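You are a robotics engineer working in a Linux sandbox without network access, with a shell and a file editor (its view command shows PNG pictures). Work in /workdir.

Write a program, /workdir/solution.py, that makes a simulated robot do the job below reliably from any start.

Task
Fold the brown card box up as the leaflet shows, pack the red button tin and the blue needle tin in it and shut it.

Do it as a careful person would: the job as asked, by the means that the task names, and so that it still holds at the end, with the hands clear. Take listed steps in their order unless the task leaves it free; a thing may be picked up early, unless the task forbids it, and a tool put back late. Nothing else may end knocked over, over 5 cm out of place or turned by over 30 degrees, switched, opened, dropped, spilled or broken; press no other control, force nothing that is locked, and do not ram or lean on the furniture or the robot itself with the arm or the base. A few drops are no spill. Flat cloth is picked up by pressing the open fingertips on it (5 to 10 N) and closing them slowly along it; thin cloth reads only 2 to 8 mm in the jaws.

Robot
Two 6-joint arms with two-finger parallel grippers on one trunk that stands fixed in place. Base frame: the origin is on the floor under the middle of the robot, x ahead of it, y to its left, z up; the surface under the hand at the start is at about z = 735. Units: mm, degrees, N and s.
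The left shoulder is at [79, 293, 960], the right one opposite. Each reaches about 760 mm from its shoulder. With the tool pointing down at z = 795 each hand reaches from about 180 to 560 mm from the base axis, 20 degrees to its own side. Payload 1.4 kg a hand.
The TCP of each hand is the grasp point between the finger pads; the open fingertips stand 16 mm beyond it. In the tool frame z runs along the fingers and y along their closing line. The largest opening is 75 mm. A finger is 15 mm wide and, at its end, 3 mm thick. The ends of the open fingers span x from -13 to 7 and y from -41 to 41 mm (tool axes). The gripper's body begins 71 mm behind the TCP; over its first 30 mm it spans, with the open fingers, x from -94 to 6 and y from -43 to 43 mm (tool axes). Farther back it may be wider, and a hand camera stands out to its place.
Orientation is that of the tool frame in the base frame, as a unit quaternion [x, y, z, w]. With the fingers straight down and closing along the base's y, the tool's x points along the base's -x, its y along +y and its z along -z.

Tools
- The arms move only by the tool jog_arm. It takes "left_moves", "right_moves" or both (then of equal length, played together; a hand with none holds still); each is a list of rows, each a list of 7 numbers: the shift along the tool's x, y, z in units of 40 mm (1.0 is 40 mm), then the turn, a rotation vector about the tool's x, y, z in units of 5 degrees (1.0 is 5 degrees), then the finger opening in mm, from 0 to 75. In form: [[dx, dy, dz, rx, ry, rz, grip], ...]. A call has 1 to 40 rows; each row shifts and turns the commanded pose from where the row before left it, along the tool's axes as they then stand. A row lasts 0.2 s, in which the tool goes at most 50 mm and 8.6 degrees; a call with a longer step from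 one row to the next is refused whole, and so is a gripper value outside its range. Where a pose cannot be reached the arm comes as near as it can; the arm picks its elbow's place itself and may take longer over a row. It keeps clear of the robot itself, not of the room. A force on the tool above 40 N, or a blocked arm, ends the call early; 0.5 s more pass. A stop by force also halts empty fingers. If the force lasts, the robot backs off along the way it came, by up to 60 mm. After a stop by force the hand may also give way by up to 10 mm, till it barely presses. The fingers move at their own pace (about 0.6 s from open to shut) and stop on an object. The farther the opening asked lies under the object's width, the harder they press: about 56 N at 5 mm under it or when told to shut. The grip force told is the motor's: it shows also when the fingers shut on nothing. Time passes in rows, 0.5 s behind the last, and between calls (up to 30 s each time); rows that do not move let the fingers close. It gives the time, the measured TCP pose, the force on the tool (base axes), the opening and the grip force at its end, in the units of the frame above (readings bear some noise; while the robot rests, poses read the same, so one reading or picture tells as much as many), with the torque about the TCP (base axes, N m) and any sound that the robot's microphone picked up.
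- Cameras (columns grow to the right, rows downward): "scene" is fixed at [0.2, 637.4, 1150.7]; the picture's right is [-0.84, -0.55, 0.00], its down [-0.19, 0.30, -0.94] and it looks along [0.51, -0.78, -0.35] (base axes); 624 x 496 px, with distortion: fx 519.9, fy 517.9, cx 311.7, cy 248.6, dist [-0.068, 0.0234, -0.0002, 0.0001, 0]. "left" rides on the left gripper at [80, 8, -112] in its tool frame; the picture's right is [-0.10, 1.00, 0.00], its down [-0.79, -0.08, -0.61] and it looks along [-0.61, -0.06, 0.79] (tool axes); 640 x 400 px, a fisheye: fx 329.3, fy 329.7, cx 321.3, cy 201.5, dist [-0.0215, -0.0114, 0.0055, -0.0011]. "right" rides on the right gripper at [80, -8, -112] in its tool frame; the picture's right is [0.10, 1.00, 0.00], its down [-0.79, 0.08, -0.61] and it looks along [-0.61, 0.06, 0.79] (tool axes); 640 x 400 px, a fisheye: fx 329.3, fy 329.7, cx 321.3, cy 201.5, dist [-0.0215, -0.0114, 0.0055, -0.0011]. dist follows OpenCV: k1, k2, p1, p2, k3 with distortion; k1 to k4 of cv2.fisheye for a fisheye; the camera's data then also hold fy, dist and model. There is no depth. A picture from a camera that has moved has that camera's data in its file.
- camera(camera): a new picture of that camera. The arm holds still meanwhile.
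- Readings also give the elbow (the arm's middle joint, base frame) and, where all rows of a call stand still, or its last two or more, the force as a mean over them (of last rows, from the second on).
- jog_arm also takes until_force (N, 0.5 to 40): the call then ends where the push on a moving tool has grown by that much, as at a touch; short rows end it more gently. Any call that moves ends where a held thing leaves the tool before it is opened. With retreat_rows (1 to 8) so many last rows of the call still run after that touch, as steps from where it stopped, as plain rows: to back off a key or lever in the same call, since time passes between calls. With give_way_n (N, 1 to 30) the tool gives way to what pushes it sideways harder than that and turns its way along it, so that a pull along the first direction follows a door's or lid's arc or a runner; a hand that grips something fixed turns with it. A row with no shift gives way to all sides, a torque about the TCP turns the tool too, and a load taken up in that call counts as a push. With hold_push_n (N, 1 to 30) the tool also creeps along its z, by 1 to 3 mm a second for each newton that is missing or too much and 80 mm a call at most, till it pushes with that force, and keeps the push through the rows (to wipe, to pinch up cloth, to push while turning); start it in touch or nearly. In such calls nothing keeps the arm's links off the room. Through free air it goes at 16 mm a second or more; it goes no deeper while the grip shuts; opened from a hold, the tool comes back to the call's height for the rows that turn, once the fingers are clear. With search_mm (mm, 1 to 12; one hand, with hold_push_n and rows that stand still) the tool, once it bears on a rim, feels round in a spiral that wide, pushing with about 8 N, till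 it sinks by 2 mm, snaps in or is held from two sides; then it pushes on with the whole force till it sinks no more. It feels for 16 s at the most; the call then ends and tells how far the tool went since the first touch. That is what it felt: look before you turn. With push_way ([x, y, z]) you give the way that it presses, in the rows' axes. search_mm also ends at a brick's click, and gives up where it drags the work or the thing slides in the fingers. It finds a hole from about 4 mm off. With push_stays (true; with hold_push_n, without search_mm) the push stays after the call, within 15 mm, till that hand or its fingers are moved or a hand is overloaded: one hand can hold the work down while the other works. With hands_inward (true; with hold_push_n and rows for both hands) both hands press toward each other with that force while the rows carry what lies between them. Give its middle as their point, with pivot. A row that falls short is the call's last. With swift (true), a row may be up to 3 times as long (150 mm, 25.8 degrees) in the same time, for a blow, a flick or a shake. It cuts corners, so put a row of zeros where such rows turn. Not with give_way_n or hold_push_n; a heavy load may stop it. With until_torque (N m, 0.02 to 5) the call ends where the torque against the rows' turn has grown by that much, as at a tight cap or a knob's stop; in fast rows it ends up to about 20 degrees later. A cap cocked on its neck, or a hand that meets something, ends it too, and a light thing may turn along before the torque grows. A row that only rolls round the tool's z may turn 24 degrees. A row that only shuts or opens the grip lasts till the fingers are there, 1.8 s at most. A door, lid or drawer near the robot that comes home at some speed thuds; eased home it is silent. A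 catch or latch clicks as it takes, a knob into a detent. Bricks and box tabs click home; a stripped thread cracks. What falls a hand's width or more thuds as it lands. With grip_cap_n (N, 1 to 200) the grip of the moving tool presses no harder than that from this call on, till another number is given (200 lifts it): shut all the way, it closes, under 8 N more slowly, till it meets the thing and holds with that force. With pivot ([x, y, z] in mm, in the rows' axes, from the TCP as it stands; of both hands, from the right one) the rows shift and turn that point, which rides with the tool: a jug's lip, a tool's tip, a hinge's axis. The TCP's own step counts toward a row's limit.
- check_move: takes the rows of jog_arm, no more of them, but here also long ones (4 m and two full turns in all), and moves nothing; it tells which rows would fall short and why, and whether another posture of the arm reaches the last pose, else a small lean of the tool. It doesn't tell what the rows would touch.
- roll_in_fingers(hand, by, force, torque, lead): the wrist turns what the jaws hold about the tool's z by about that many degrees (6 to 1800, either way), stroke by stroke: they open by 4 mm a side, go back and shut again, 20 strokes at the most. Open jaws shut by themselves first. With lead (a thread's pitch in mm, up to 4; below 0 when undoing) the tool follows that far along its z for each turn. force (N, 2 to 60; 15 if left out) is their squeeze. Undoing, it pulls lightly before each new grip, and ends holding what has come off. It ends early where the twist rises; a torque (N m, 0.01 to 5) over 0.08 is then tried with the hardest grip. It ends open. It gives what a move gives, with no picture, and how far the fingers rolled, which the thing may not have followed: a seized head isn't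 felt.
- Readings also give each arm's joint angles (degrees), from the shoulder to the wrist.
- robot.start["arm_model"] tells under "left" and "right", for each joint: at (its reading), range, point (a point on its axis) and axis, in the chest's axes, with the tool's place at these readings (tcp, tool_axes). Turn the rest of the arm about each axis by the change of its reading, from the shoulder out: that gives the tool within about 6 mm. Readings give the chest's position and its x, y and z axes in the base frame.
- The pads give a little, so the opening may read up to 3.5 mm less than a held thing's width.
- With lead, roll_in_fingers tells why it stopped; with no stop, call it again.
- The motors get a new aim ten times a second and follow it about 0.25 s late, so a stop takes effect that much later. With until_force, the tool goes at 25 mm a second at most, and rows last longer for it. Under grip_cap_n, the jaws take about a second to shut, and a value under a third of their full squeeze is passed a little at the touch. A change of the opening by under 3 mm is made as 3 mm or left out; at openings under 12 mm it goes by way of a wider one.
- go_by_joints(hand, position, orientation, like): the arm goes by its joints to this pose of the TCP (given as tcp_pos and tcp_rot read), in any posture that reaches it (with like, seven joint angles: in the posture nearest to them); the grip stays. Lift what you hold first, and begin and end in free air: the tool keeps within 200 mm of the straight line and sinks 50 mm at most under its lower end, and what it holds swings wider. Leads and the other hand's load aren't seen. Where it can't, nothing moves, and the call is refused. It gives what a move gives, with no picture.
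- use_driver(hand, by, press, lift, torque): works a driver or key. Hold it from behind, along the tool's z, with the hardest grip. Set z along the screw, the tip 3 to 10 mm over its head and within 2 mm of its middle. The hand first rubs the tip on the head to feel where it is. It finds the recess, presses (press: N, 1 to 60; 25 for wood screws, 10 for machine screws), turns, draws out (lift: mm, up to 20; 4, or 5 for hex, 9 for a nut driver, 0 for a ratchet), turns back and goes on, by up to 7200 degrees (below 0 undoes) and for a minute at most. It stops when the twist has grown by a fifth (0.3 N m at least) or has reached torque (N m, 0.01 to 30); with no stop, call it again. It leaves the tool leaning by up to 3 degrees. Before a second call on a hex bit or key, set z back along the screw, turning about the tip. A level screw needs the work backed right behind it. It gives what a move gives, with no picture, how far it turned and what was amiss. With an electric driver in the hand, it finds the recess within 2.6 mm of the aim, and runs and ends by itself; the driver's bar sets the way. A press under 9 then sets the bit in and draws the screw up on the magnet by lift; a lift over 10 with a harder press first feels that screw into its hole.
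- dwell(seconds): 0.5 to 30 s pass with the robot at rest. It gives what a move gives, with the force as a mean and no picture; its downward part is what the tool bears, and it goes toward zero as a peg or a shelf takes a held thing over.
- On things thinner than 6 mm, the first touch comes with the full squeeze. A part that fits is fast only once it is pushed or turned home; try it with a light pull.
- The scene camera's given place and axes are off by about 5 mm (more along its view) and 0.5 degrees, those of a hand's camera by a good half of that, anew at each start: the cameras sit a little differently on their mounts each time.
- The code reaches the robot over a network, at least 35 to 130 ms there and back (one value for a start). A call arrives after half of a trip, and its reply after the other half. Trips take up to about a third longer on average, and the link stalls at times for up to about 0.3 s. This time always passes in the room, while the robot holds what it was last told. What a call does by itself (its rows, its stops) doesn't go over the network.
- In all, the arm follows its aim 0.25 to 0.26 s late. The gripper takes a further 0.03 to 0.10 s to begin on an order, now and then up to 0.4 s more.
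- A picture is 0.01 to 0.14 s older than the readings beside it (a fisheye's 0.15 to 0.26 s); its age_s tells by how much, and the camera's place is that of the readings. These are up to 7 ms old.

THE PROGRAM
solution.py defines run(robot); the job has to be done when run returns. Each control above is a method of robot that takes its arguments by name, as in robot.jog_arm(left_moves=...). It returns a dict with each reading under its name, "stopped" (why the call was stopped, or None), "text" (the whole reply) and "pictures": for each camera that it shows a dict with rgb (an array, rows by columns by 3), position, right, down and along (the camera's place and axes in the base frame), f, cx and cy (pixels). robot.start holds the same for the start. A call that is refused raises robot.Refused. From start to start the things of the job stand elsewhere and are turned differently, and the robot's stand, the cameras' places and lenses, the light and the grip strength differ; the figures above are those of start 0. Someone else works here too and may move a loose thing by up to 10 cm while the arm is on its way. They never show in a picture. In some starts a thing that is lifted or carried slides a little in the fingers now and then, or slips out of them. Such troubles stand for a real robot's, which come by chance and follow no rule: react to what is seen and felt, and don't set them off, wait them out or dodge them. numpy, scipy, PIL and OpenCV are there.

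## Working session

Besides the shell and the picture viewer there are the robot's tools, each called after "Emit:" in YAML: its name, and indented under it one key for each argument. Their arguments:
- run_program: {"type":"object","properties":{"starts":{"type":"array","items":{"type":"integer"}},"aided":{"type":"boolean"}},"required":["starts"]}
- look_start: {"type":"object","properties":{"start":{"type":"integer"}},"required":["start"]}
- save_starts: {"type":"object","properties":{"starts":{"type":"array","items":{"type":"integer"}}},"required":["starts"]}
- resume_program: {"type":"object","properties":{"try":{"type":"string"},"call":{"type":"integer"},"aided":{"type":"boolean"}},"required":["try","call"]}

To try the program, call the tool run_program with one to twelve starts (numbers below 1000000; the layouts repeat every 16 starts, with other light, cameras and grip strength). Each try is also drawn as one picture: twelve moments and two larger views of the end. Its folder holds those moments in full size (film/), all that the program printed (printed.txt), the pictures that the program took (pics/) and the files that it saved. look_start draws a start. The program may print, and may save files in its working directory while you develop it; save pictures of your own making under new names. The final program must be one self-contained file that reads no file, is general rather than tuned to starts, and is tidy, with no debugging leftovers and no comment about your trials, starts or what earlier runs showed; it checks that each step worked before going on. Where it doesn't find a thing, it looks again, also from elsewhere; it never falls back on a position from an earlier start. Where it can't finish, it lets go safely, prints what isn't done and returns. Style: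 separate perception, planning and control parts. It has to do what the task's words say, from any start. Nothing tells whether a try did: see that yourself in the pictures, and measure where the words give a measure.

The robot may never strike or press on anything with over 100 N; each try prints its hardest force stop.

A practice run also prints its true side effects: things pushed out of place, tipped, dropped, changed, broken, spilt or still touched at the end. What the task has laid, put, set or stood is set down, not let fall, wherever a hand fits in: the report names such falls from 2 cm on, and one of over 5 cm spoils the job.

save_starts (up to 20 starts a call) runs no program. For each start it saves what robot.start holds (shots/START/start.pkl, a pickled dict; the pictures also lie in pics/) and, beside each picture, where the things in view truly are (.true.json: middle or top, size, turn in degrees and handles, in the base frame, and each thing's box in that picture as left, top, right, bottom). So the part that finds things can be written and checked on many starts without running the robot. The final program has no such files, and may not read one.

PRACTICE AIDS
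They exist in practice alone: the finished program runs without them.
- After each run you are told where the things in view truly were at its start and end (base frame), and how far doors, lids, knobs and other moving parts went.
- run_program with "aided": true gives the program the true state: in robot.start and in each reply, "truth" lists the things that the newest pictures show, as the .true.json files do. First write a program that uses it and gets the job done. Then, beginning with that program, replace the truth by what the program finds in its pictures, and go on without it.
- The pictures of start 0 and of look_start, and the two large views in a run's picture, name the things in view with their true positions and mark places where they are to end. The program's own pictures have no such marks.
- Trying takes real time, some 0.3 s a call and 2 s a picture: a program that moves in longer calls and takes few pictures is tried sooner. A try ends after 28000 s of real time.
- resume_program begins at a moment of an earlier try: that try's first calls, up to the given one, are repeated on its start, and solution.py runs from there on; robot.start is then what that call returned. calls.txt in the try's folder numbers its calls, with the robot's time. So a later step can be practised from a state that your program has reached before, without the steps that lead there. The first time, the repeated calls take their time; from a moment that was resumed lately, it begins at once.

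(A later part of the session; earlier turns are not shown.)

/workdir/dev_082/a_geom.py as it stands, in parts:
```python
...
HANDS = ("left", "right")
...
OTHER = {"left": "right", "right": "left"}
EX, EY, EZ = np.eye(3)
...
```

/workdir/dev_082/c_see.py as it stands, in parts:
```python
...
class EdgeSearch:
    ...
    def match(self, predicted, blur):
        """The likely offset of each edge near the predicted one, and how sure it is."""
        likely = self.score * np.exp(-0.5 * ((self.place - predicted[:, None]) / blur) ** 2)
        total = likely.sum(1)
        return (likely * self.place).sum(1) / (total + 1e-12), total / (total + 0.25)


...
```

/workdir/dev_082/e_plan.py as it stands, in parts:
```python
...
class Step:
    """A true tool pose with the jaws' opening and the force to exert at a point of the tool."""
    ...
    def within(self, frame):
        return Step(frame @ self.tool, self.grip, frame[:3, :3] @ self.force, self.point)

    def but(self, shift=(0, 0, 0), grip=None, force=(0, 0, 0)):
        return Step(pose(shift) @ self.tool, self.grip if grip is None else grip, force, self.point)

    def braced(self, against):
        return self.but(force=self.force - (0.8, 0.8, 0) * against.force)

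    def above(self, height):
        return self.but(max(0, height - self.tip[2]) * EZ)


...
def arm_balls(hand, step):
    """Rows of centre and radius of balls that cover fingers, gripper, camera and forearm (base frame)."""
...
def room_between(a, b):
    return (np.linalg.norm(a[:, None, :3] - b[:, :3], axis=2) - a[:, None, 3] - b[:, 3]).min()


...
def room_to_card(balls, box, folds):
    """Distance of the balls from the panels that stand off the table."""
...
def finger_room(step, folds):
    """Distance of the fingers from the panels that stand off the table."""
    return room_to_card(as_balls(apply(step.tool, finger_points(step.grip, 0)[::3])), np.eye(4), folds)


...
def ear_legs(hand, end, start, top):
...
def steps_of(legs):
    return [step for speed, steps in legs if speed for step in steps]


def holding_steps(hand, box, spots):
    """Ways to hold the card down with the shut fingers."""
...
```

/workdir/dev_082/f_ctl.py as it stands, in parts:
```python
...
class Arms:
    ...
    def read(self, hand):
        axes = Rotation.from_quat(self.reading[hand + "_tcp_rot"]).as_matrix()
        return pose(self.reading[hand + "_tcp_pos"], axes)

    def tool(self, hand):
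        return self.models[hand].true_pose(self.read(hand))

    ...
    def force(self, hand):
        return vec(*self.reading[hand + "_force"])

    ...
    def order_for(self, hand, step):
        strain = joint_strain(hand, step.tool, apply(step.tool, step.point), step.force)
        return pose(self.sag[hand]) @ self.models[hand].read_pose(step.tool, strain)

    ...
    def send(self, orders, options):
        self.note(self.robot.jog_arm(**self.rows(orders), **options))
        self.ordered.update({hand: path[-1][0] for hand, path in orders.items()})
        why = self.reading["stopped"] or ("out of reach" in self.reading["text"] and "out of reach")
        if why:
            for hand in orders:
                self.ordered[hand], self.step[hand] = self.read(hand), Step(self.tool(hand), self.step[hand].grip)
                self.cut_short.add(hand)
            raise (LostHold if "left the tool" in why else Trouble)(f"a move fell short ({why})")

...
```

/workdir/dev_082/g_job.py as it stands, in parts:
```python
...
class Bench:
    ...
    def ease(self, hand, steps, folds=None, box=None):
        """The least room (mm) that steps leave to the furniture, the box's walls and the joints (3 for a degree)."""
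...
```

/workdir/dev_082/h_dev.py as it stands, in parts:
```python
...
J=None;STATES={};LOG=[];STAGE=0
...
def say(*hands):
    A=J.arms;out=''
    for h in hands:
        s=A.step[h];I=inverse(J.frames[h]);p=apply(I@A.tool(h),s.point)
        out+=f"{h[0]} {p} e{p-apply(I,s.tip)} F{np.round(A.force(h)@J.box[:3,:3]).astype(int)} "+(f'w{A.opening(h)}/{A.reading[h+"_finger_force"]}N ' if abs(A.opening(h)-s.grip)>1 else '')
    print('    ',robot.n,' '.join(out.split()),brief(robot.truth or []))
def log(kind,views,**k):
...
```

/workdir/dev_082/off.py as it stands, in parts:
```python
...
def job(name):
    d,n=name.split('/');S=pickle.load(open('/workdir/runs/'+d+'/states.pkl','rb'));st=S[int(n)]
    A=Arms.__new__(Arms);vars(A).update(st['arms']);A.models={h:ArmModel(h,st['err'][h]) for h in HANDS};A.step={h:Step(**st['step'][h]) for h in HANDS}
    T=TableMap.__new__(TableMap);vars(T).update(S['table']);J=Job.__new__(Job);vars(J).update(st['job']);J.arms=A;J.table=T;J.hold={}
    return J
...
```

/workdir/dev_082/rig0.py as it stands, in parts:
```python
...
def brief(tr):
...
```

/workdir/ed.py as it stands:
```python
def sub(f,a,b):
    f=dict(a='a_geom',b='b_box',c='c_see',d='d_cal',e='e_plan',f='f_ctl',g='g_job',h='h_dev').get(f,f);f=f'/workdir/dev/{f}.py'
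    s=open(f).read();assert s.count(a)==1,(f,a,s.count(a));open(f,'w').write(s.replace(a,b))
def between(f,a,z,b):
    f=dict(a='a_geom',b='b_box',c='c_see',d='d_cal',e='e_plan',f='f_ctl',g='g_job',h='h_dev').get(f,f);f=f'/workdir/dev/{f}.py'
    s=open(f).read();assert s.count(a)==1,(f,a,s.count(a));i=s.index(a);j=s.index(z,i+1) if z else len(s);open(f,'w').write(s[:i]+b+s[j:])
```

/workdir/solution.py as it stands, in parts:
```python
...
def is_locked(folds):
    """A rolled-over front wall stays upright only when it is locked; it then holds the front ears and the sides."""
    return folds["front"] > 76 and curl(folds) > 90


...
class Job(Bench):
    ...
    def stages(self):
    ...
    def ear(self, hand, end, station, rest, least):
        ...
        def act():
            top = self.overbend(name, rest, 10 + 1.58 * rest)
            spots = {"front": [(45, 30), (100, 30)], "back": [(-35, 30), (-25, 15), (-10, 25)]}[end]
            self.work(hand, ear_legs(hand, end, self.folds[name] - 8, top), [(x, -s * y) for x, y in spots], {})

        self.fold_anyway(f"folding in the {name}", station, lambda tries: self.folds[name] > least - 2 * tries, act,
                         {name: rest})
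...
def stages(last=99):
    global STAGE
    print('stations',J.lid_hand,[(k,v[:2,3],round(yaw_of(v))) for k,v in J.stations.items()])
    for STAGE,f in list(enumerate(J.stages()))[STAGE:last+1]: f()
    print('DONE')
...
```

```bash
cd /workdir; grep -H "passed its limit" runs/06[1-9]*/out.txt runs/07*/out.txt runs/08*/out.txt runs/074*/printed.txt runs/063*/printed.txt 2>/dev/null | grep -v '!!' | cut -c1-170; ls runs/082_start78; grep -n "def holding_steps" -A32 dev/e_plan.py; grep -n "def braced" -B3 -A10 dev/e_plan.py; grep -n "def lock_step" -A12 dev/e_plan.py
```

```text
runs/067_start40/out.txt:shutting the box: a move fell short (stopped in row 11 (right hand): the force on the tool passed its limit at 42 N (the readings are from after 
runs/067_start46/out.txt:putting the blue tin aside: a move fell short (stopped in row 5 (right hand): the force on the tool passed its limit at 54 N (the readings are fr
runs/067_start47/out.txt:shutting the box: a move fell short (stopped in row 11 (right hand): the force on the tool passed its limit at 48 N (the readings are from after 
runs/067_start47/out.txt:shutting the box: a move fell short (stopped in row 12 (right hand): the force on the tool passed its limit at 46 N (the readings are from after 
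runs/067_start47/out.txt:shutting the box: a move fell short (stopped in row 11 (right hand): the force on the tool passed its limit at 44 N (the readings are from after 
runs/067_start48/out.txt:folding up the right side: a move fell short (stopped in row 3 (left hand): the force on the tool passed its limit at 40 N (the readings are from
runs/067_start49/out.txt:shutting the box: a move fell short (stopped in row 11 (right hand): the force on the tool passed its limit at 44 N (the readings are from after 
runs/075_start66/out.txt:packing the blue tin: a move fell short (stopped in row 4 (right hand): the force on the tool passed its limit at 45 N (the readings are from aft
runs/082_start78/out.txt:locking the front wall: a move fell short (stopped in row 1 (right hand): the force on the tool passed its limit at 40 N (the readings are from a
runs/082_start80/out.txt:locking the front wall: a move fell short (stopped in row 1 (right hand): the force on the tool passed its limit at 40 N (the readings are from a
runs/082_start83/out.txt:folding in the right back ear: a move fell short (stopped in row 16 (left hand): the force on the tool passed its limit at 43 N (the readings are
runs/074_start58/printed.txt:folding up the right side: a move fell short (stopped in row 4 (left hand): the force on the tool passed its limit at 40 N (the readings are 
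calls.txt
film
film.png
log.pkl
out.txt
pics
printed.txt
solution.py
states.pkl
379:def holding_steps(hand, box, spots):
380-    """Ways to hold the card down with the shut fingers."""
381-    root = apply(inverse(box), ARM_ROOT[hand])
382-    for tilt, swing, roll in product((25, 35, 45), (10, 45, -25, 75, -55), (0, 40, -40, 80, -80)):
383-        for spot in spots:
384-            place = vec(*spot, 0)
385-            axes = aim(bearing(place - root) - SIGN[hand] * swing, tilt, SIGN[hand] * roll)
386-            yield tip_at(place, axes, force=-HOLD_FORCE * EZ)
387-
388-
389-def pinch_step(hinge, along, radius, way, tilt, opening):
390-    """The jaws stand across an upright wall."""
391-    axes = aim(bearing(way * hinge.axis), tilt)
392-    return tip_at(hinge.spot(along, radius), axes, opening)
393-
394-
395-def lift_legs(wing, folds, way, tilt):
396-    """Legs that take the lid by a wing and bend it off the table."""
397-    pinch = pinch_step(Hinge(wing, {wing: 90}), 0, 16, way, tilt, 36)
398-    lifted = [pinch.but(grip=0).within(panel_frames({"back": back, "lid": lid})["lid"])
399-              for back, lid in np.linspace((folds["back"], folds["lid"]), (34, 14), 6)]
400-    return [(120, [lifted[0].but(45 * EZ, grip=36)]), (80, [lifted[0].but(grip=36)] + lifted[:1] * 6), (70, lifted),
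401-            (0, 2.0), (80, [lifted[-1].but(grip=36)] * 4 + [lifted[-1].but(-30 * lifted[-1].tool[:3, 2], grip=36)])]
402-
403-
404-def lid_step(back, lid, depth, way, tilt, load=1.0, lean=38.0, opening=0.0):
405-    hinge = Hinge("lid", {"back": back}, lid)
406-    axes = edge_axes("lid", way, tilt, lean)
407-    return push_step(hinge, 0, hinge.length, depth, axes, load, 0, opening, -np.sign(axes[0, 1]))
408-
409-
410-def flap_step(lid, flap, way, tilt, load=1.0):
411-    hinge = Hinge("flap", {"back": 90, "lid": lid}, flap)
33-    def but(self, shift=(0, 0, 0), grip=None, force=(0, 0, 0)):
34-        return Step(pose(shift) @ self.tool, self.grip if grip is None else grip, force, self.point)
35-
36:    def braced(self, against):
37-        return self.but(force=self.force - (0.8, 0.8, 0) * against.force)
38-
39-    def above(self, height):
40-        return self.but(max(0, height - self.tip[2]) * EZ)
41-
42-
43-def aim(heading, tilt, roll=0.0):
44-    """Tool axes for fingers that lean from straight down toward a heading."""
45-    return turn(heading * EZ) @ turn(-tilt * EY) @ np.diag([-1.0, 1, -1]) @ turn(roll * EZ)
46-
352:def lock_step(along, way, tilt, height, lean, opening=0.0):
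353-    """The jaws stand across both halves of the front wall; leaning over the box, they also hold it down."""
354-    place = vec(-71.5 + 0.2 * min(lean, 0) + 0.14 * opening, along, height)
355-    return tip_at(place, edge_axes("front", way, tilt, lean), opening, force=0.9 * min(lean, 0) * EZ)
356-
357-
358-def press_legs(step, *forces):
359-    """Legs that press something home from above, with rising forces."""
360-    first, *harder = [step.but(force=-force * EZ) for force in forces]
361-    return [(120, [step.but(18 * EZ)]), (30, [step, first]), (FEELING, harder), SET_PAUSE, (30, [step.but(8 * EZ)])]
362-
363-
364-def seat_legs(opening, heading, sway):
```

```bash
cd /workdir; python3 - <<'E'
exec(open('/workdir/ed.py').read())
sub('f','''            for hand in orders:
                self.ordered[hand], self.step[hand] = self.read(hand), Step(self.tool(hand), self.step[hand].grip)
                self.cut_short.add(hand)
''','''            self.cut_short.update(HANDS)
            for hand in HANDS:
                if hand in orders or f"{hand} hand" in why:
                    self.ordered[hand], self.step[hand] = self.read(hand), Step(self.tool(hand), self.step[hand].grip)
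''')
sub('h',"""    print('    ',robot.n,' '.join(out.split()),brief(robot.truth or []))""","""    for h in J.hold: out+=f"H{np.round(A.force(h)@J.box[:3,:3]).astype(int)} "
    print('    ',robot.n,' '.join(out.split()),brief(robot.truth or []))""")
E
cat mk.sh; cat dev/multi.txt; grep -n "def roll_over_legs" -A28 dev/e_plan.py; grep -n "^HOLD_FORCE" dev/*.py; sh o.sh 082_start78 285 304;  sh o.sh 082_start80 290 304; sh o.sh 082_start83 400 420
```

```text
cd /workdir; cat dev/a_geom.py dev/b_box.py dev/c_see.py dev/d_cal.py dev/rig0.py dev/e_plan.py dev/f_ctl.py dev/g_job.py dev/h_dev.py - > solution.py
_run=run
def run(r):
    global RESUME
    RESUME=min({'067_start40/559':907.2,'067_start47/584':944.7,'067_start49/604':1023.4,'067_start47/611':984.3,'067_start46/582':937.6}.items(),key=lambda e:abs(e[1]-r.start['clock']))[0]
    _run(r)
295:def roll_over_legs(along, folds, way, tilt):
296-    """Legs that raise the front wall and roll its inner half over, with one finger left behind the wall."""
297-    rim = Hinge("front", {}).length
298-    start = front_slope(folds)
299-
300-    def raising(angle, load):
301-        depth = np.interp(angle, (30, 85), (min(10, rim * sin(start) - 1), 24))
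302-        return push_step(Hinge("front", {}, angle), along, rim, depth, edge_axes("front", way, tilt, 30), load)
303-
304-    def rolling(angle, front=92, pull=0.0):
305-        top = min(0.85 * angle, 92)
306-        hinge = Hinge("inner", {"front": front, "top": top}, angle - top)
307-        axes = edge_axes("front", way, tilt, np.interp(angle, (0, 70), (30, 0)))
308-        radius = np.interp(angle, (65, 120), (26, 36))
309-        opening = touch_step(hinge, along, radius, axes, 1).tip[0] + HALF + np.interp(angle, (0, 60, 140), (0, 14, 6))
310-        step = touch_step(hinge, along, radius, axes, 0.9, max(0, opening), np.sign(axes[0, 1]))
311-        return step.but(force=step.force + pull * EX)
312-
313-    if curl(folds) > SET_CURL:  # such a wall is limp, and falls back unless it is drawn toward the box
314-        standing = [rolling(curl(folds), *stage) for stage in np.linspace((folds["front"] - 15, 0), (92, 5), 5)]
315-        return [(120, [standing[0].but(-15 * EX)]), (60, standing + standing[-1:] * 2),
316-                (50, [rolling(angle, 92, 5) for angle in np.linspace(curl(folds), 140, 11)])]
317-    return [(120, [raising(start, 0).but(-15 * EX)]),
318-            (80, [raising(start, 0)] + [raising(angle, 1) for angle in np.linspace(start, 92, 9)]),
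319-            (50, [rolling(angle) for angle in range(20, 141, 10)])]
320-
321-
322-def heave_legs(along, way, tilt):
323-    """Legs that bend the front wall up by its outer crease, for when the strip beyond that has curled."""
dev/e_plan.py:7:HOLD_FORCE = 20.0
 285 r [47.9 -4.3 -1.1] e[ 3.9 -4.3 -1.1] F[ 0 1 17] <433 -14 736 y-57 t0>
 286 l [-184.5 40. -0.9] e[ 0.2 -0. 1.1] F[-1 -2 9] 
 287 l [-176. 39.5 -0.5] e[-0.7 -0.5 1.5] F[-15 -1 13] 
 288 l [-139.9 41.2 77.7] e[2.8 1.2 0.4] F[-9 -3 2] front=35 inner=13 top=15
 289 l [-152.4 41.3 89.5] e[ 1.5 1.3 -1.2] F[ 4 1 -1] front=10 inner=-1 top=-1
LOOK 295 t474 [433 1 y-55]<433 -14 y-57> q0.77 front=9/10
 plan l ease 56 z[ 0.5 0.3 -0.8]; hold [44. 12.] ease 20 apart 32 card 2 fing 10 z[-0.5 0.5 -0.7]
 locate 302 l [-3.9 -0.2 -1.5 -0.2] 105/160
 locate 303 r [ 0.4 -2.5 1.6 2.2] 80/112
 304 r [47.8 6.5 -4.7] e[ 3.8 -5.5 -4.7] F[ 0 0 16] 
 290 l [-134. 40.4 77.5] e[8.7 0.4 0.1] F[-6 -2 0] <439 0 736 y-55 t0> front=38 inner=12 top=16
 291 l [-153.1 40.6 88.3] e[ 0.8 0.6 -2.4] F[ 3 1 -1] front=13 inner=0 top=4
LOOK 297 t448 [434 1 y-55]<439 0 y-55> q0.79 front=15/13
 plan l ease 60 z[ 0.5 0.3 -0.8]; hold [38. 0.] ease 20 apart 35 card 4 fing 11 z[-0.5 0.5 -0.7]
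 locate 304 l [ 0.1 1.8 -4.1 0. ] 143/166
LOOK 403 t620 [352 -12 y-1]<349 -15 y-1> q0.64 lbe=98/98
 NO 404 left hand would fall short: row 2, 3, 4, 5, 6, 7, 8, 9, 10, 11, 12 (row 2: the arm would meet the robot's body; short by 53.0 mm a
 plan r ease 47 z[ 0.2 0.5 -0.8]; hold [-10. 25.] ease 6 apart 31 card -6 fing 8 z[ 0.4 -0.6 -0.7]
 locate 410 r [ 1.4 -0.3 0.2 -0.2] 109/158
 locate 411 l [ 3.2 -2.3 -0.1 0.4] 75/92
 412 l [-12.4 23.9 0.5] e[-2.4 -1.1 0.5] F[-1 3 31] <358 -23 737 y-1 t0>
!! 413 ['stopped in row 16 (left hand): the force on the tool passed its limit at 43 N (the readings are from after the stop); the commanded pose is now the me']
folding in the right back ear: a move fell short (stopped in row 16 (left hand): the force on the tool passed its limit at 43 N (the readings are from after the stop); th
```

```bash
cd /workdir; cat > /tmp/hp.py <<'E'
import glob,re,sys
rows=[]
for f in sorted(sum((glob.glob(f'runs/{r}_*/out.txt') for r in sys.argv[1:]),[])):
    L=open(f).read().split('\n')
    for i,l in enumerate(L):
        m=re.search(r'plan (.) ease.*hold \[(.*?)\] ease (-?\d+) apart (-?\d+) card (-?\d+) fing (-?\d+) z\[(.*?)\]',l)
        if m and int(m[5])<0:
            nxt=next((x for x in L[i+1:i+9] if re.match(r'\s+\d+ [lr] ',x)),'')
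            look=next((x for x in L[i+1:] if x.startswith('LOOK')),'')
            prev=next((x for x in L[i::-1] if x.startswith('LOOK')),'')
            print(f[5:16],m[1],' '.join(m[2].split()),'e',m[3],'a',m[4],'c',m[5],'f',m[6],re.search(r'\[.*?>',prev)[0],' '.join(nxt[nxt.find('F['):].split())[:34],'|',' '.join(look.split()[-1:]))
E
python3 /tmp/hp.py 075 079 082; grep -n "^def choose" -A24 dev/e_plan.py
```

```text
075_start51 r 0. 25. e 18 a 27 c -2 f 6 [460 -24 y-31]<455 -27 y-31> F[-3 0 21] <455 -27 736 y-31 t0> | rbe=-42/-42
075_start51 r -10. 25. e 6 a 31 c -6 f 9 [346 -15 y-1]<348 -15 y-1> F[ 1 0 33] <357 -21 737 y1 t0> | rbe=92/93
075_start60 r 0. 25. e 18 a 28 c -4 f 5 [436 1 y37]<428 3 y37> F[-1 3 22] | rbe=-30/-30
075_start60 r -10. 25. e 7 a 30 c -5 f 8 [354 0 y-1]<349 1 y-1> F[ 2 0 28] <358 -6 738 y0 t1> | rbe=94/94
075_start60 r 190. 25. e 18 a 27 c -3 f 5 [361 -7 y-0]<358 -6 y0> F[ 0 0 16] <360 -6 737 y0 t0> | rw=96/97
075_start61 r 0. 25. e 9 a 26 c -3 f 17 [444 48 y-6]<447 47 y-7> F[-5 2 23] <449 46 736 y-7 t0> | rbe=-38/-41
075_start61 l 44. 12. e 20 a 32 c -5 f 7 [431 1 y-55]<433 1 y-55> F[ 0 0 18] <434 2 736 y-55 t0> | rbe=93/75
075_start61 r -10. 25. e 6 a 31 c -6 f 9 [347 -0 y-0]<352 -1 y0> F[-1 3 33] <361 -8 737 y0 t0> | rbe=94/94
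075_start61 r 190. 25. e 9 a 30 c -3 f 5 [356 -8 y0]<363 -8 y0> F[-5 3 22] <366 -8 737 y0 t0> | rw=97/99
075_start61 r -20. 0. e 7 a 43 c -5 f 13 [403 62 y-68]<406 56 y-68> F[-1 0 20] <406 56 736 y-68 t0> | rw=88/89
075_start62 r 0. 25. e 19 a 28 c -6 f 5 [407 -51 y-29]<404 -65 y-31> F[ 1 1 19] <404 -65 736 y-31 t0> | rbe=-42/-44
075_start62 r -10. 25. e 7 a 30 c -5 f 8 [353 1 y-0]<355 -12 y-3> F[ 0 -1 30] <362 -19 739 y-2 t2> | rbe=92/92
075_start62 r 190. 25. e 10 a 30 c -2 f 5 [360 -5 y0]<363 -18 y-3> F[-2 1 18] <364 -18 737 y-3 t0> | rw=98/98
075_start64 r 0. 25. e 19 a 25 c -1 f 5 [428 25 y-34]<433 24 y-33> F[-2 -1 18] <433 24 736 y-33 t0> | rbe=-42/-43
075_start64 r -10. 25. e 7 a 29 c -5 f 7 [352 6 y-2]<360 4 y-1> F[ 0 -2 26] <370 -3 737 y0 t0> | rbe=93/93
075_start64 r 190. 25. e 11 a 30 c -1 f 6 [361 -2 y-1]<371 -2 y0> F[-5 2 20] <370 -2 737 y0 t0> | rw=94/96
075_start65 r -10. 25. e 7 a 30 c -5 f 8 [349 5 y-1]<358 11 y1> F[ 1 0 32] <367 2 737 y2 t0> | rbe=94/93
075_start65 r 190. 25. e 17 a 27 c -3 f 5 [359 -5 y0]<369 2 y1> F[-1 0 18] <370 1 737 y1 t0> | rw=3/2
075_start65 r 190. 25. e 10 a 30 c -2 f 6 [361 -6 y-0]<371 1 y1> F[-4 2 20] <371 2 737 y1 t0> | rw=96/96
075_start66 r -10. 25. e 7 a 30 c -5 f 8 [350 4 y-1]<361 15 y1> F[ 0 1 30] <370 9 737 y2 t0> | rbe=93/92
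075_start66 r 190. 25. e 10 a 30 c -2 f 6 [359 -3 y0]<371 9 y2> F[-5 2 21] <372 9 737 y2 t0> | rw=96/96
079_start67 r 0. 25. e 18 a 27 c -2 f 6 [460 -23 y-31]<455 -26 y-31> F[ 0 0 18] <456 -26 736 y-31 t0> | rbe=-41/-42
079_start67 r -10. 25. e 6 a 31 c -6 f 9 [348 -18 y-0]<347 -20 y-1> F[ 1 0 28] <356 -29 737 y0 t1> | rbe=91/91
079_start68 r -10. 25. e 7 a 30 c -5 f 8 [352 3 y-1]<364 -1 y-2> F[-1 2 30] <371 -8 737 y-1 t0> | rbe=93/94
079_start68 r 190. 25. e 11 a 30 c -1 f 6 [358 -2 y-1]<373 -7 y-1> F[ 0 0 18] <375 -7 737 y-1 t0> | rw=96/96
079_start69 r -10. 25. e 7 a 30 c -5 f 8 [351 1 y-1]<358 -1 y-1> F[-1 0 33] <369 -10 737 y0 t0> | rbe=94/93
079_start70 r 0. 25. e 18 a 28 c -5 f 5 [360 40 y5]<368 35 y4> F[-3 1 21] <368 35 736 y4 t0> | rbe=-39/-41
079_start70 r -10. 25. e 7 a 30 c -5 f 8 [352 4 y-1]<361 -1 y-2> F[-2 2 33] <370 -8 737 y-1 t0> | rbe=94/93
079_start70 r 190. 25. e 11 a 30 c -1 f 6 [361 -3 y-0]<371 -8 y-1> F[-1 1 18] <373 -8 737 y-2 t0> | rw=95/96
079_start71 r 0. 25. e 18 a 27 c -3 f 5 [440 14 y33]<444 0 y31> F[-2 3 20] <444 0 736 y31 t0> | rbe=-33/-33
079_start71 r -10. 25. e 7 a 30 c -5 f 8 [353 2 y-0]<359 -10 y-3> F[ 1 -3 26] <365 -15 737 y-2 t0> | rbe=93/94
079_start71 r 190. 25. e 18 a 26 c -4 f 5 [358 -4 y-0]<366 -15 y-2> F[ 2 -1 15] <367 -15 737 y-2 t0> | rw=93/94
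079_start72 r 0. 25. e 20 a 22 c -1 f 5 [394 -94 y-18]<398 -107 y-20> F[ 1 -1 17] <399 -107 736 y-20 t0> | rbe=-43/-43
079_start72 r -10. 25. e 7 a 30 c -5 f 8 [358 1 y-1]<368 -11 y-3> F[ 2 -3 26] <377 -18 737 y-2 t1> | rbe=94/94
079_start72 r 190. 25. e 10 a 30 c -2 f 6 [368 -5 y0]<378 -17 y-2> F[-4 1 20] <379 -17 737 y-2 t0> | rw=95/95
079_start73 r 0. 25. e 20 a 22 c -1 f 5 [347 -90 y7]<344 -87 y8> F[ 0 1 17] <344 -87 736 y8 t0> | rbe=-39/-42
079_start73 l -10. -25. e 7 a 30 c -5 f 6 [350 -1 y0]<346 1 y1> F[-1 1 26] <355 9 741 y0 t4> | lbe=88/88
079_start73 r -10. 25. e 6 a 31 c -6 f 9 [355 8 y2]<352 11 y2> F[ 1 0 32] <363 2 737 y3 t0> | rbe=92/92
079_start73 r 190. 25. e 17 a 19 c -6 f 3 [365 -0 y3]<364 2 y4> F[ 1 0 17] <364 2 737 y4 t0> | rw=97/98
079_start74 r 0. 25. e 18 a 28 c -5 f 5 [425 5 y-26]<429 5 y-26> F[-2 1 20] <429 4 736 y-26 t0> | rbe=-43/-44
079_start74 r -10. 25. e 7 a 30 c -5 f 8 [349 1 y-1]<355 2 y-1> F[-1 1 29] <364 -6 737 y0 t0> | rbe=92/93
079_start74 r 190. 25. e 9 a 30 c -3 f 5 [355 -7 y-0]<364 -5 y0> F[-3 0 18] <366 -5 737 y0 t0> | rw=2/0
079_start74 r 190. 25. e 10 a 30 c -2 f 4 [359 -6 y-0]<366 -5 y0> F[-5 3 22] <367 -5 737 y-1 t0> | rw=102/102
079_start75 r 0. 25. e 19 a 28 c -6 f 6 [391 -53 y34]<392 -55 y32> F[ 0 3 19] <392 -55 736 y32 t0> | rbe=-38/-38
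079_start75 r -10. 25. e 7 a 30 c -5 f 8 [352 2 y-1]<357 -1 y-2> F[ 0 0 28] <365 -8 737 y-2 t0> | rbe=94/94
079_start75 r 190. 25. e 10 a 30 c -2 f 6 [358 -6 y-1]<365 -8 y-2> F[-2 1 20] <366 -8 737 y-2 t0> | rw=96/96
079_start79 r -10. 25. e 7 a 30 c -5 f 8 [354 4 y-1]<360 3 y0> F[-2 0 31] <367 -2 737 y1 t0> | rbe=95/95
079_start79 r 190. 25. e 10 a 30 c -2 f 5 [358 -2 y-0]<367 -2 y1> F[-6 3 22] <369 -2 737 y1 t0> | rw=100/100
079_start79 r -20. 0. e 7 a 43 c -5 f 12 [404 62 y-68]<407 59 y-67> F[-2 0 18] <407 59 736 y-67 t0> | rw=88/89
082_start76 r 0. 25. e 18 a 28 c -4 f 5 [437 0 y37]<428 3 y37> F[ 0 0 22] | rbe=-31/-31
082_start76 r -10. 25. e 7 a 30 c -5 f 8 [355 3 y-1]<349 4 y0> F[-1 4 35] <357 -2 737 y0 t0> | rbe=94/94
082_start76 r 190. 25. e 10 a 30 c -2 f 5 [361 -6 y-0]<358 -3 y0> F[-5 1 21] | rw=98/99
082_start77 r 0. 25. e 9 a 26 c -3 f 17 [445 45 y-6]<446 46 y-6> F[-9 3 25] <446 46 736 y-6 t0> | rbe=-36/-38
082_start77 r -10. 25. e 7 a 30 c -5 f 8 [353 4 y-0]<358 5 y0> F[ 1 0 28] <365 -1 737 y0 t0> | rbe=94/94
082_start77 r 190. 25. e 10 a 30 c -2 f 5 [362 -3 y0]<366 -2 y0> F[ 0 0 16] | rw=95/96
082_start77 r -20. 0. e 7 a 43 c -5 f 13 [404 60 y-67]<407 60 y-68> F[ 0 1 20] <407 60 736 y-68 t0> | rw=88/88
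082_start78 r 0. 25. e 19 a 28 c -6 f 5 [405 -52 y-29]<401 -67 y-31> F[ 1 0 18] <402 -67 736 y-31 t0> | rbe=-42/-43
082_start78 r -10. 25. e 7 a 30 c -5 f 8 [351 -1 y-0]<353 -14 y-3> F[ 1 0 26] <361 -23 737 y-2 t1> | rbe=74/73
082_start78 r -10. 25. e 6 a 29 c -6 f 9 [361 -10 y0]<362 -22 y-2> F[ 0 -1 26] <369 -30 737 y-2 t0> | rbe=73/73
082_start78 r -10. 25. e 18 a 19 c -2 f 7 [368 -17 y0]<369 -30 y-2> F[-2 2 20] <369 -30 736 y-2 t0> | rbe=86/86
082_start80 r 0. 25. e 19 a 25 c -2 f 5 [430 27 y-34]<435 25 y-34> F[-1 0 23] <436 23 736 y-34 t0> | rbe=-40/-41
082_start80 l -10. -25. e 7 a 29 c -5 f 5 [343 9 y3]<352 6 y3> F[-3 -3 27] <353 7 737 y3 t0> | lbe=102/102
082_start80 r -10. 25. e 6 a 31 c -6 f 9 [348 11 y3]<355 9 y3> F[ 1 -1 31] <365 -4 737 y2 t0> | rbe=75/75
082_start80 r -10. 25. e 18 a 19 c -2 f 7 [360 -2 y2]<365 -4 y3> F[-5 5 26] <367 -5 736 y3 t0> | rbe=75/75
082_start80 r -10. 25. e 18 a 19 c -2 f 7 [362 -4 y2]<368 -6 y3> F[-3 4 26] <369 -7 736 y3 t0> | rbe=75/75
082_start80 r -10. 25. e 18 a 19 c -2 f 7 [364 -7 y2]<371 -9 y3> F[-1 0 19] <372 -10 736 y3 t0> | rbe=75/75
082_start80 r -10. 25. e 18 a 19 c -2 f 7 [367 -9 y2]<373 -11 y3> F[-1 1 15] <375 -12 736 y3 t0> | rbe=74/75
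082_start80 r -10. 25. e 18 a 19 c -2 f 7 [368 -10 y2]<375 -12 y3> F[ 0 -2 16] | rbe=75/75
082_start81 r -10. 25. e 7 a 30 c -5 f 8 [350 2 y-1]<359 7 y0> F[ 1 -1 30] <369 -1 737 y1 t1> | rbe=93/93
082_start81 r 190. 25. e 17 a 27 c -4 f 5 [359 -7 y-0]<370 -1 y1> F[-1 0 18] <372 -2 737 y1 t0> | rw=96/97
082_start82 r -10. 25. e 7 a 30 c -5 f 8 [349 3 y-1]<361 16 y2> F[-1 1 29] <369 10 737 y2 t0> | rbe=95/94
082_start82 r 190. 25. e 17 a 27 c -4 f 4 [357 -3 y0]<369 9 y3> F[-1 0 16] <372 9 737 y2 t0> | rw=95/95
082_start83 r 0. 25. e 19 a 27 c -1 f 7 [459 -24 y-31]<453 -27 y-31> F[-1 -1 21] <454 -28 736 y-31 t0> | rbe=-42/-42
082_start83 r -10. 25. e 6 a 31 c -6 f 8 [352 -12 y-1]<349 -15 y-1> F[-1 3 31] <358 -23 737 y-1 t0> | rbe=82/83
082_start83 r -25. 15. e 18 a 29 c -2 f 2 [328 -27 y-6]<328 -33 y-7> F[-4 2 22] <329 -35 736 y-7 t0> in | rbe=101/101
082_start83 r 190. 25. e 11 a 30 c -1 f 7 [332 -32 y-6]<330 -35 y-7> F[-6 3 21] <331 -35 737 y-7 t0> | rw=94/96
082_start84 r -10. 25. e 7 a 30 c -5 f 7 [355 0 y-1]<368 -4 y-2> F[ 0 -1 25] <376 -9 737 y-1 t0> | rbe=94/94
58:def choose(options, score, enough, allowed=lambda option: True):
59-    """The first option that scores enough, else the best one; if it can be helped, one that is allowed."""
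60-    tried, asked = [], []
61-
62-    def ask(option):
63-        asked.append(option)
64-        return len(asked) <= 40 and allowed(option)
65-
66-    for option in options:
67-        value = score(option)
68-        if value < enough:
69-            tried.append((value, option))
70-        elif ask(option):
71-            return option
72-    ranked = (option for _, option in sorted(tried, key=lambda entry: -entry[0]))
73-    return next(chain(filter(ask, ranked), asked))
74-
75-
76-PARKED = {hand: Step(pose((290, 300 * SIGN[hand], 930), aim(0, 3)), 75) for hand in HANDS}
77-
78-
79-def by_joints(hand, first, last, aside=0.0):
80-    """Steps from one step to another along the arm's joints, swinging so many degrees to its own side meanwhile."""
81-    a, b = joints_for(hand, first.tool), joints_for(hand, last.tool)
82-    shares = np.linspace(0, 1, 9)[1:]
```

```bash
cd /workdir; cat dev/off.py; cat > /tmp/hs.py <<'E'
exec(open('/workdir/dev/off.py').read())
def rooms(J,hand,spots,busy,bends):
    self=J
    def as_ordered(name, step):
        return arm_balls(name, Step(self.arms.order_for(name, step.within(self.box)), step.grip))
    others = self.balls(OTHER[hand], busy)
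    orders = [(step, as_ordered(OTHER[hand], step)) for step in busy]
    out=[]
    opts=[(t,sw,r,sp) for t,sw,r in product((25, 35, 45), (10, 45, -25, 75, -55), (0, 40, -40, 80, -80)) for sp in spots]
    for o,step in zip(opts,holding_steps(hand,self.box,spots)):
        balls = self.balls(hand, [step, step.but(15 * EZ)])
        v=[self.ease(hand, [step, step.above(85)]),room_between(balls, others) - 12,min(room_between(as_ordered(hand, step.braced(other)), order) + 12 for other, order in orders),
           min(room_to_card(balls, self.box, folds) + 18 for folds in (self.folds, {**self.folds, **bends})),min(2*finger_room(step, folds) for folds in (self.folds, {**self.folds, **bends}))]
        out.append((min(v),o,np.round(v)))
    for sp in spots:
        for e in sorted([e for e in out if e[1][3]==sp],key=lambda e:-e[0])[:2]: print(round(e[0]),*e[1:])
if __name__=='__main__':
    J=job('082_start83/403')
    busy=steps_of(ear_legs('right','back',70,160))[::2]
    rooms(J,'left',[(-35,30),(-25,15),(-10,25),(-20,0),(-10,10),(10,20),(0,5),(-20,-15),(110,45),(160,40),(190,30),(230,30)],busy,{})
E
python3 /tmp/hs.py; grep -n "def ear_legs" -A24 dev/e_plan.py
```

```text
exec(open('/workdir/dev/all.py').read())
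import pickle
np.set_printoptions(precision=1,suppress=True,linewidth=170)
def job(name):
    d,n=name.split('/');S=pickle.load(open('/workdir/runs/'+d+'/states.pkl','rb'));st=S[int(n)]
    A=Arms.__new__(Arms);vars(A).update(st['arms']);A.models={h:ArmModel(h,st['err'][h]) for h in HANDS};A.step={h:Step(**st['step'][h]) for h in HANDS}
    T=TableMap.__new__(TableMap);vars(T).update(S['table']);J=Job.__new__(Job);vars(J).update(st['job']);J.arms=A;J.table=T;J.hold={}
    return J
def logs(d):
    L=pickle.load(open(f'/workdir/runs/{d}/log.pkl','rb'))
    for e in L:
        V=[]
        for x in e['views']: v=View.__new__(View);vars(v).update(x);v.smooth=cv2.blur(v.rgb,(3,3));v.clear=np.float32(v.clear);V.append(v)
        e['views']=V
    return L
import json
def pic_views(run,names,J,like,opening=0):
    """views from an unaided run's pics, with arm models of job J and camera seats from logged views `like`"""
    seat={v.name:inverse(v.read_tool)@v.read_pose for v in like};V=[]
    for n in names:
        p=json.load(open(f'/workdir/runs/{run}/pics/{n}.json'));p['rgb']=cv2.imread(f'/workdir/runs/{run}/pics/{n}.png')[...,::-1].copy()
        v=View(p);v.name=h=n.split('_')[1];v.read_tool=v.read_pose@inverse(seat[h]);M=J.arms.models[h];v.tool=M.true_pose(v.read_tool);v.pose=v.tool@M.mount;v.table_tint=J.arms.table_tints[h];V.append(v)
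    for v in V: v.clear=clear_mask(v,[apply(inverse(v.pose)@w.tool,s) for w in V for s in hand_solids(opening)])
    return V
5 (25, -25, -40, (-35, 30)) [21.  6. 48. 16.  5.]
2 (45, 45, 0, (-35, 30)) [20. 10. 54. 16.  2.]
5 (35, 10, -80, (-25, 15)) [12. 13. 69.  8.  5.]
4 (35, 45, 40, (-25, 15)) [18. 16. 57. 17.  4.]
8 (35, -25, -40, (-10, 25)) [18.  8. 61. 16. 14.]
6 (45, 10, 40, (-10, 25)) [ 6. 19. 73. 12. 17.]
7 (45, 45, 40, (-20, 0)) [ 7. 15. 62. 13. 10.]
4 (35, 10, 40, (-20, 0)) [18.  4. 49. 12.  9.]
8 (45, 45, 40, (-10, 10)) [ 8. 17. 64. 14. 14.]
6 (45, 10, 40, (-10, 10)) [ 6. 13. 65. 12. 18.]
7 (45, -25, -40, (10, 20)) [ 7. 11. 66. 13. 14.]
4 (35, -25, -80, (10, 20)) [10. 17. 72. 12.  4.]
7 (45, 45, 40, (0, 5)) [ 7.  7. 54. 13. 25.]
5 (35, -25, -80, (0, 5)) [ 7. 11. 69. 13.  5.]
3 (35, -25, -80, (-20, -15)) [ 7. 14. 68. 13.  3.]
3 (45, 10, 40, (-20, -15)) [ 8. 13. 64.  6.  3.]
23 (45, 75, -80, (110, 45)) [23. 25. 75. 58. 81.]
22 (45, 45, -80, (110, 45)) [31. 22. 71. 45. 59.]
31 (45, 45, -80, (160, 40)) [ 31.  39.  85.  58. 150.]
26 (35, 45, -80, (160, 40)) [ 46.  26.  71.  59. 154.]
31 (45, 45, -80, (190, 30)) [ 31.  42.  91.  50. 208.]
29 (45, 45, -40, (190, 30)) [ 30.  29.  69.  85. 181.]
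19 (45, 45, -40, (230, 30)) [ 19.  52.  91. 103. 257.]
19 (45, 45, 0, (230, 30)) [ 20.  19.  45. 113. 235.]
279:def ear_legs(hand, end, start, top):
280-    name, s = f"{hand} {end} ear", SIGN[hand]
281-
282-    def at(angle, load):
283-        hinge = Hinge(name, {hand + " side": 90}, angle)
284-        forward, inward, heading = between(EAR_POSTURES[end], angle)
285-        height = np.interp(angle * (load == 1), (70, 140), (15, 7))
286-        axes = turn((-s * inward, -forward, 0)) @ aim(-s * heading, 0)
287-        return touch_step(hinge, (height - 25) * hinge.axis[2], hinge.length - 13, axes, load)
288-
289-    return [(120, [at(start - 22, 0)]),
290-            (70, [at(start, 0)] + [at(angle, 1) for angle in np.linspace(start, top, 14)]),
291-            SET_PAUSE,
292-            (70, [at(*pair) for pair in zip(np.linspace(top - 10, top / 2 - 12, 5), (0.5, 0.2, 0, 0, 0))])]
293-
294-
295-def roll_over_legs(along, folds, way, tilt):
296-    """Legs that raise the front wall and roll its inner half over, with one finger left behind the wall."""
297-    rim = Hinge("front", {}).length
298-    start = front_slope(folds)
299-
300-    def raising(angle, load):
301-        depth = np.interp(angle, (30, 85), (min(10, rim * sin(start) - 1), 24))
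302-        return push_step(Hinge("front", {}, angle), along, rim, depth, edge_axes("front", way, tilt, 30), load)
303-
```

```bash
cd /workdir; python3 - <<'E'
exec(open('/workdir/ed.py').read())
sub('g','''            spots = {"front": [(45, 30), (100, 30)], "back": [(-35, 30), (-25, 15), (-10, 25)]}[end]
''','''            spots = {"front": [(45, 30), (100, 30)], "back": [(-35, 30), (-25, 15), (-10, 25)]}[end]
            if is_locked(self.folds):  # walled in, the floor is hard to get at, so the flat lid is held
                spots = [(160, 40), (190, 30)]
''')
E
sh mk.sh <<'E'
RESUME='082_start78/295'
def main(): stages(11)
E
python3 -m py_compile solution.py
```

```text
(no output)
```

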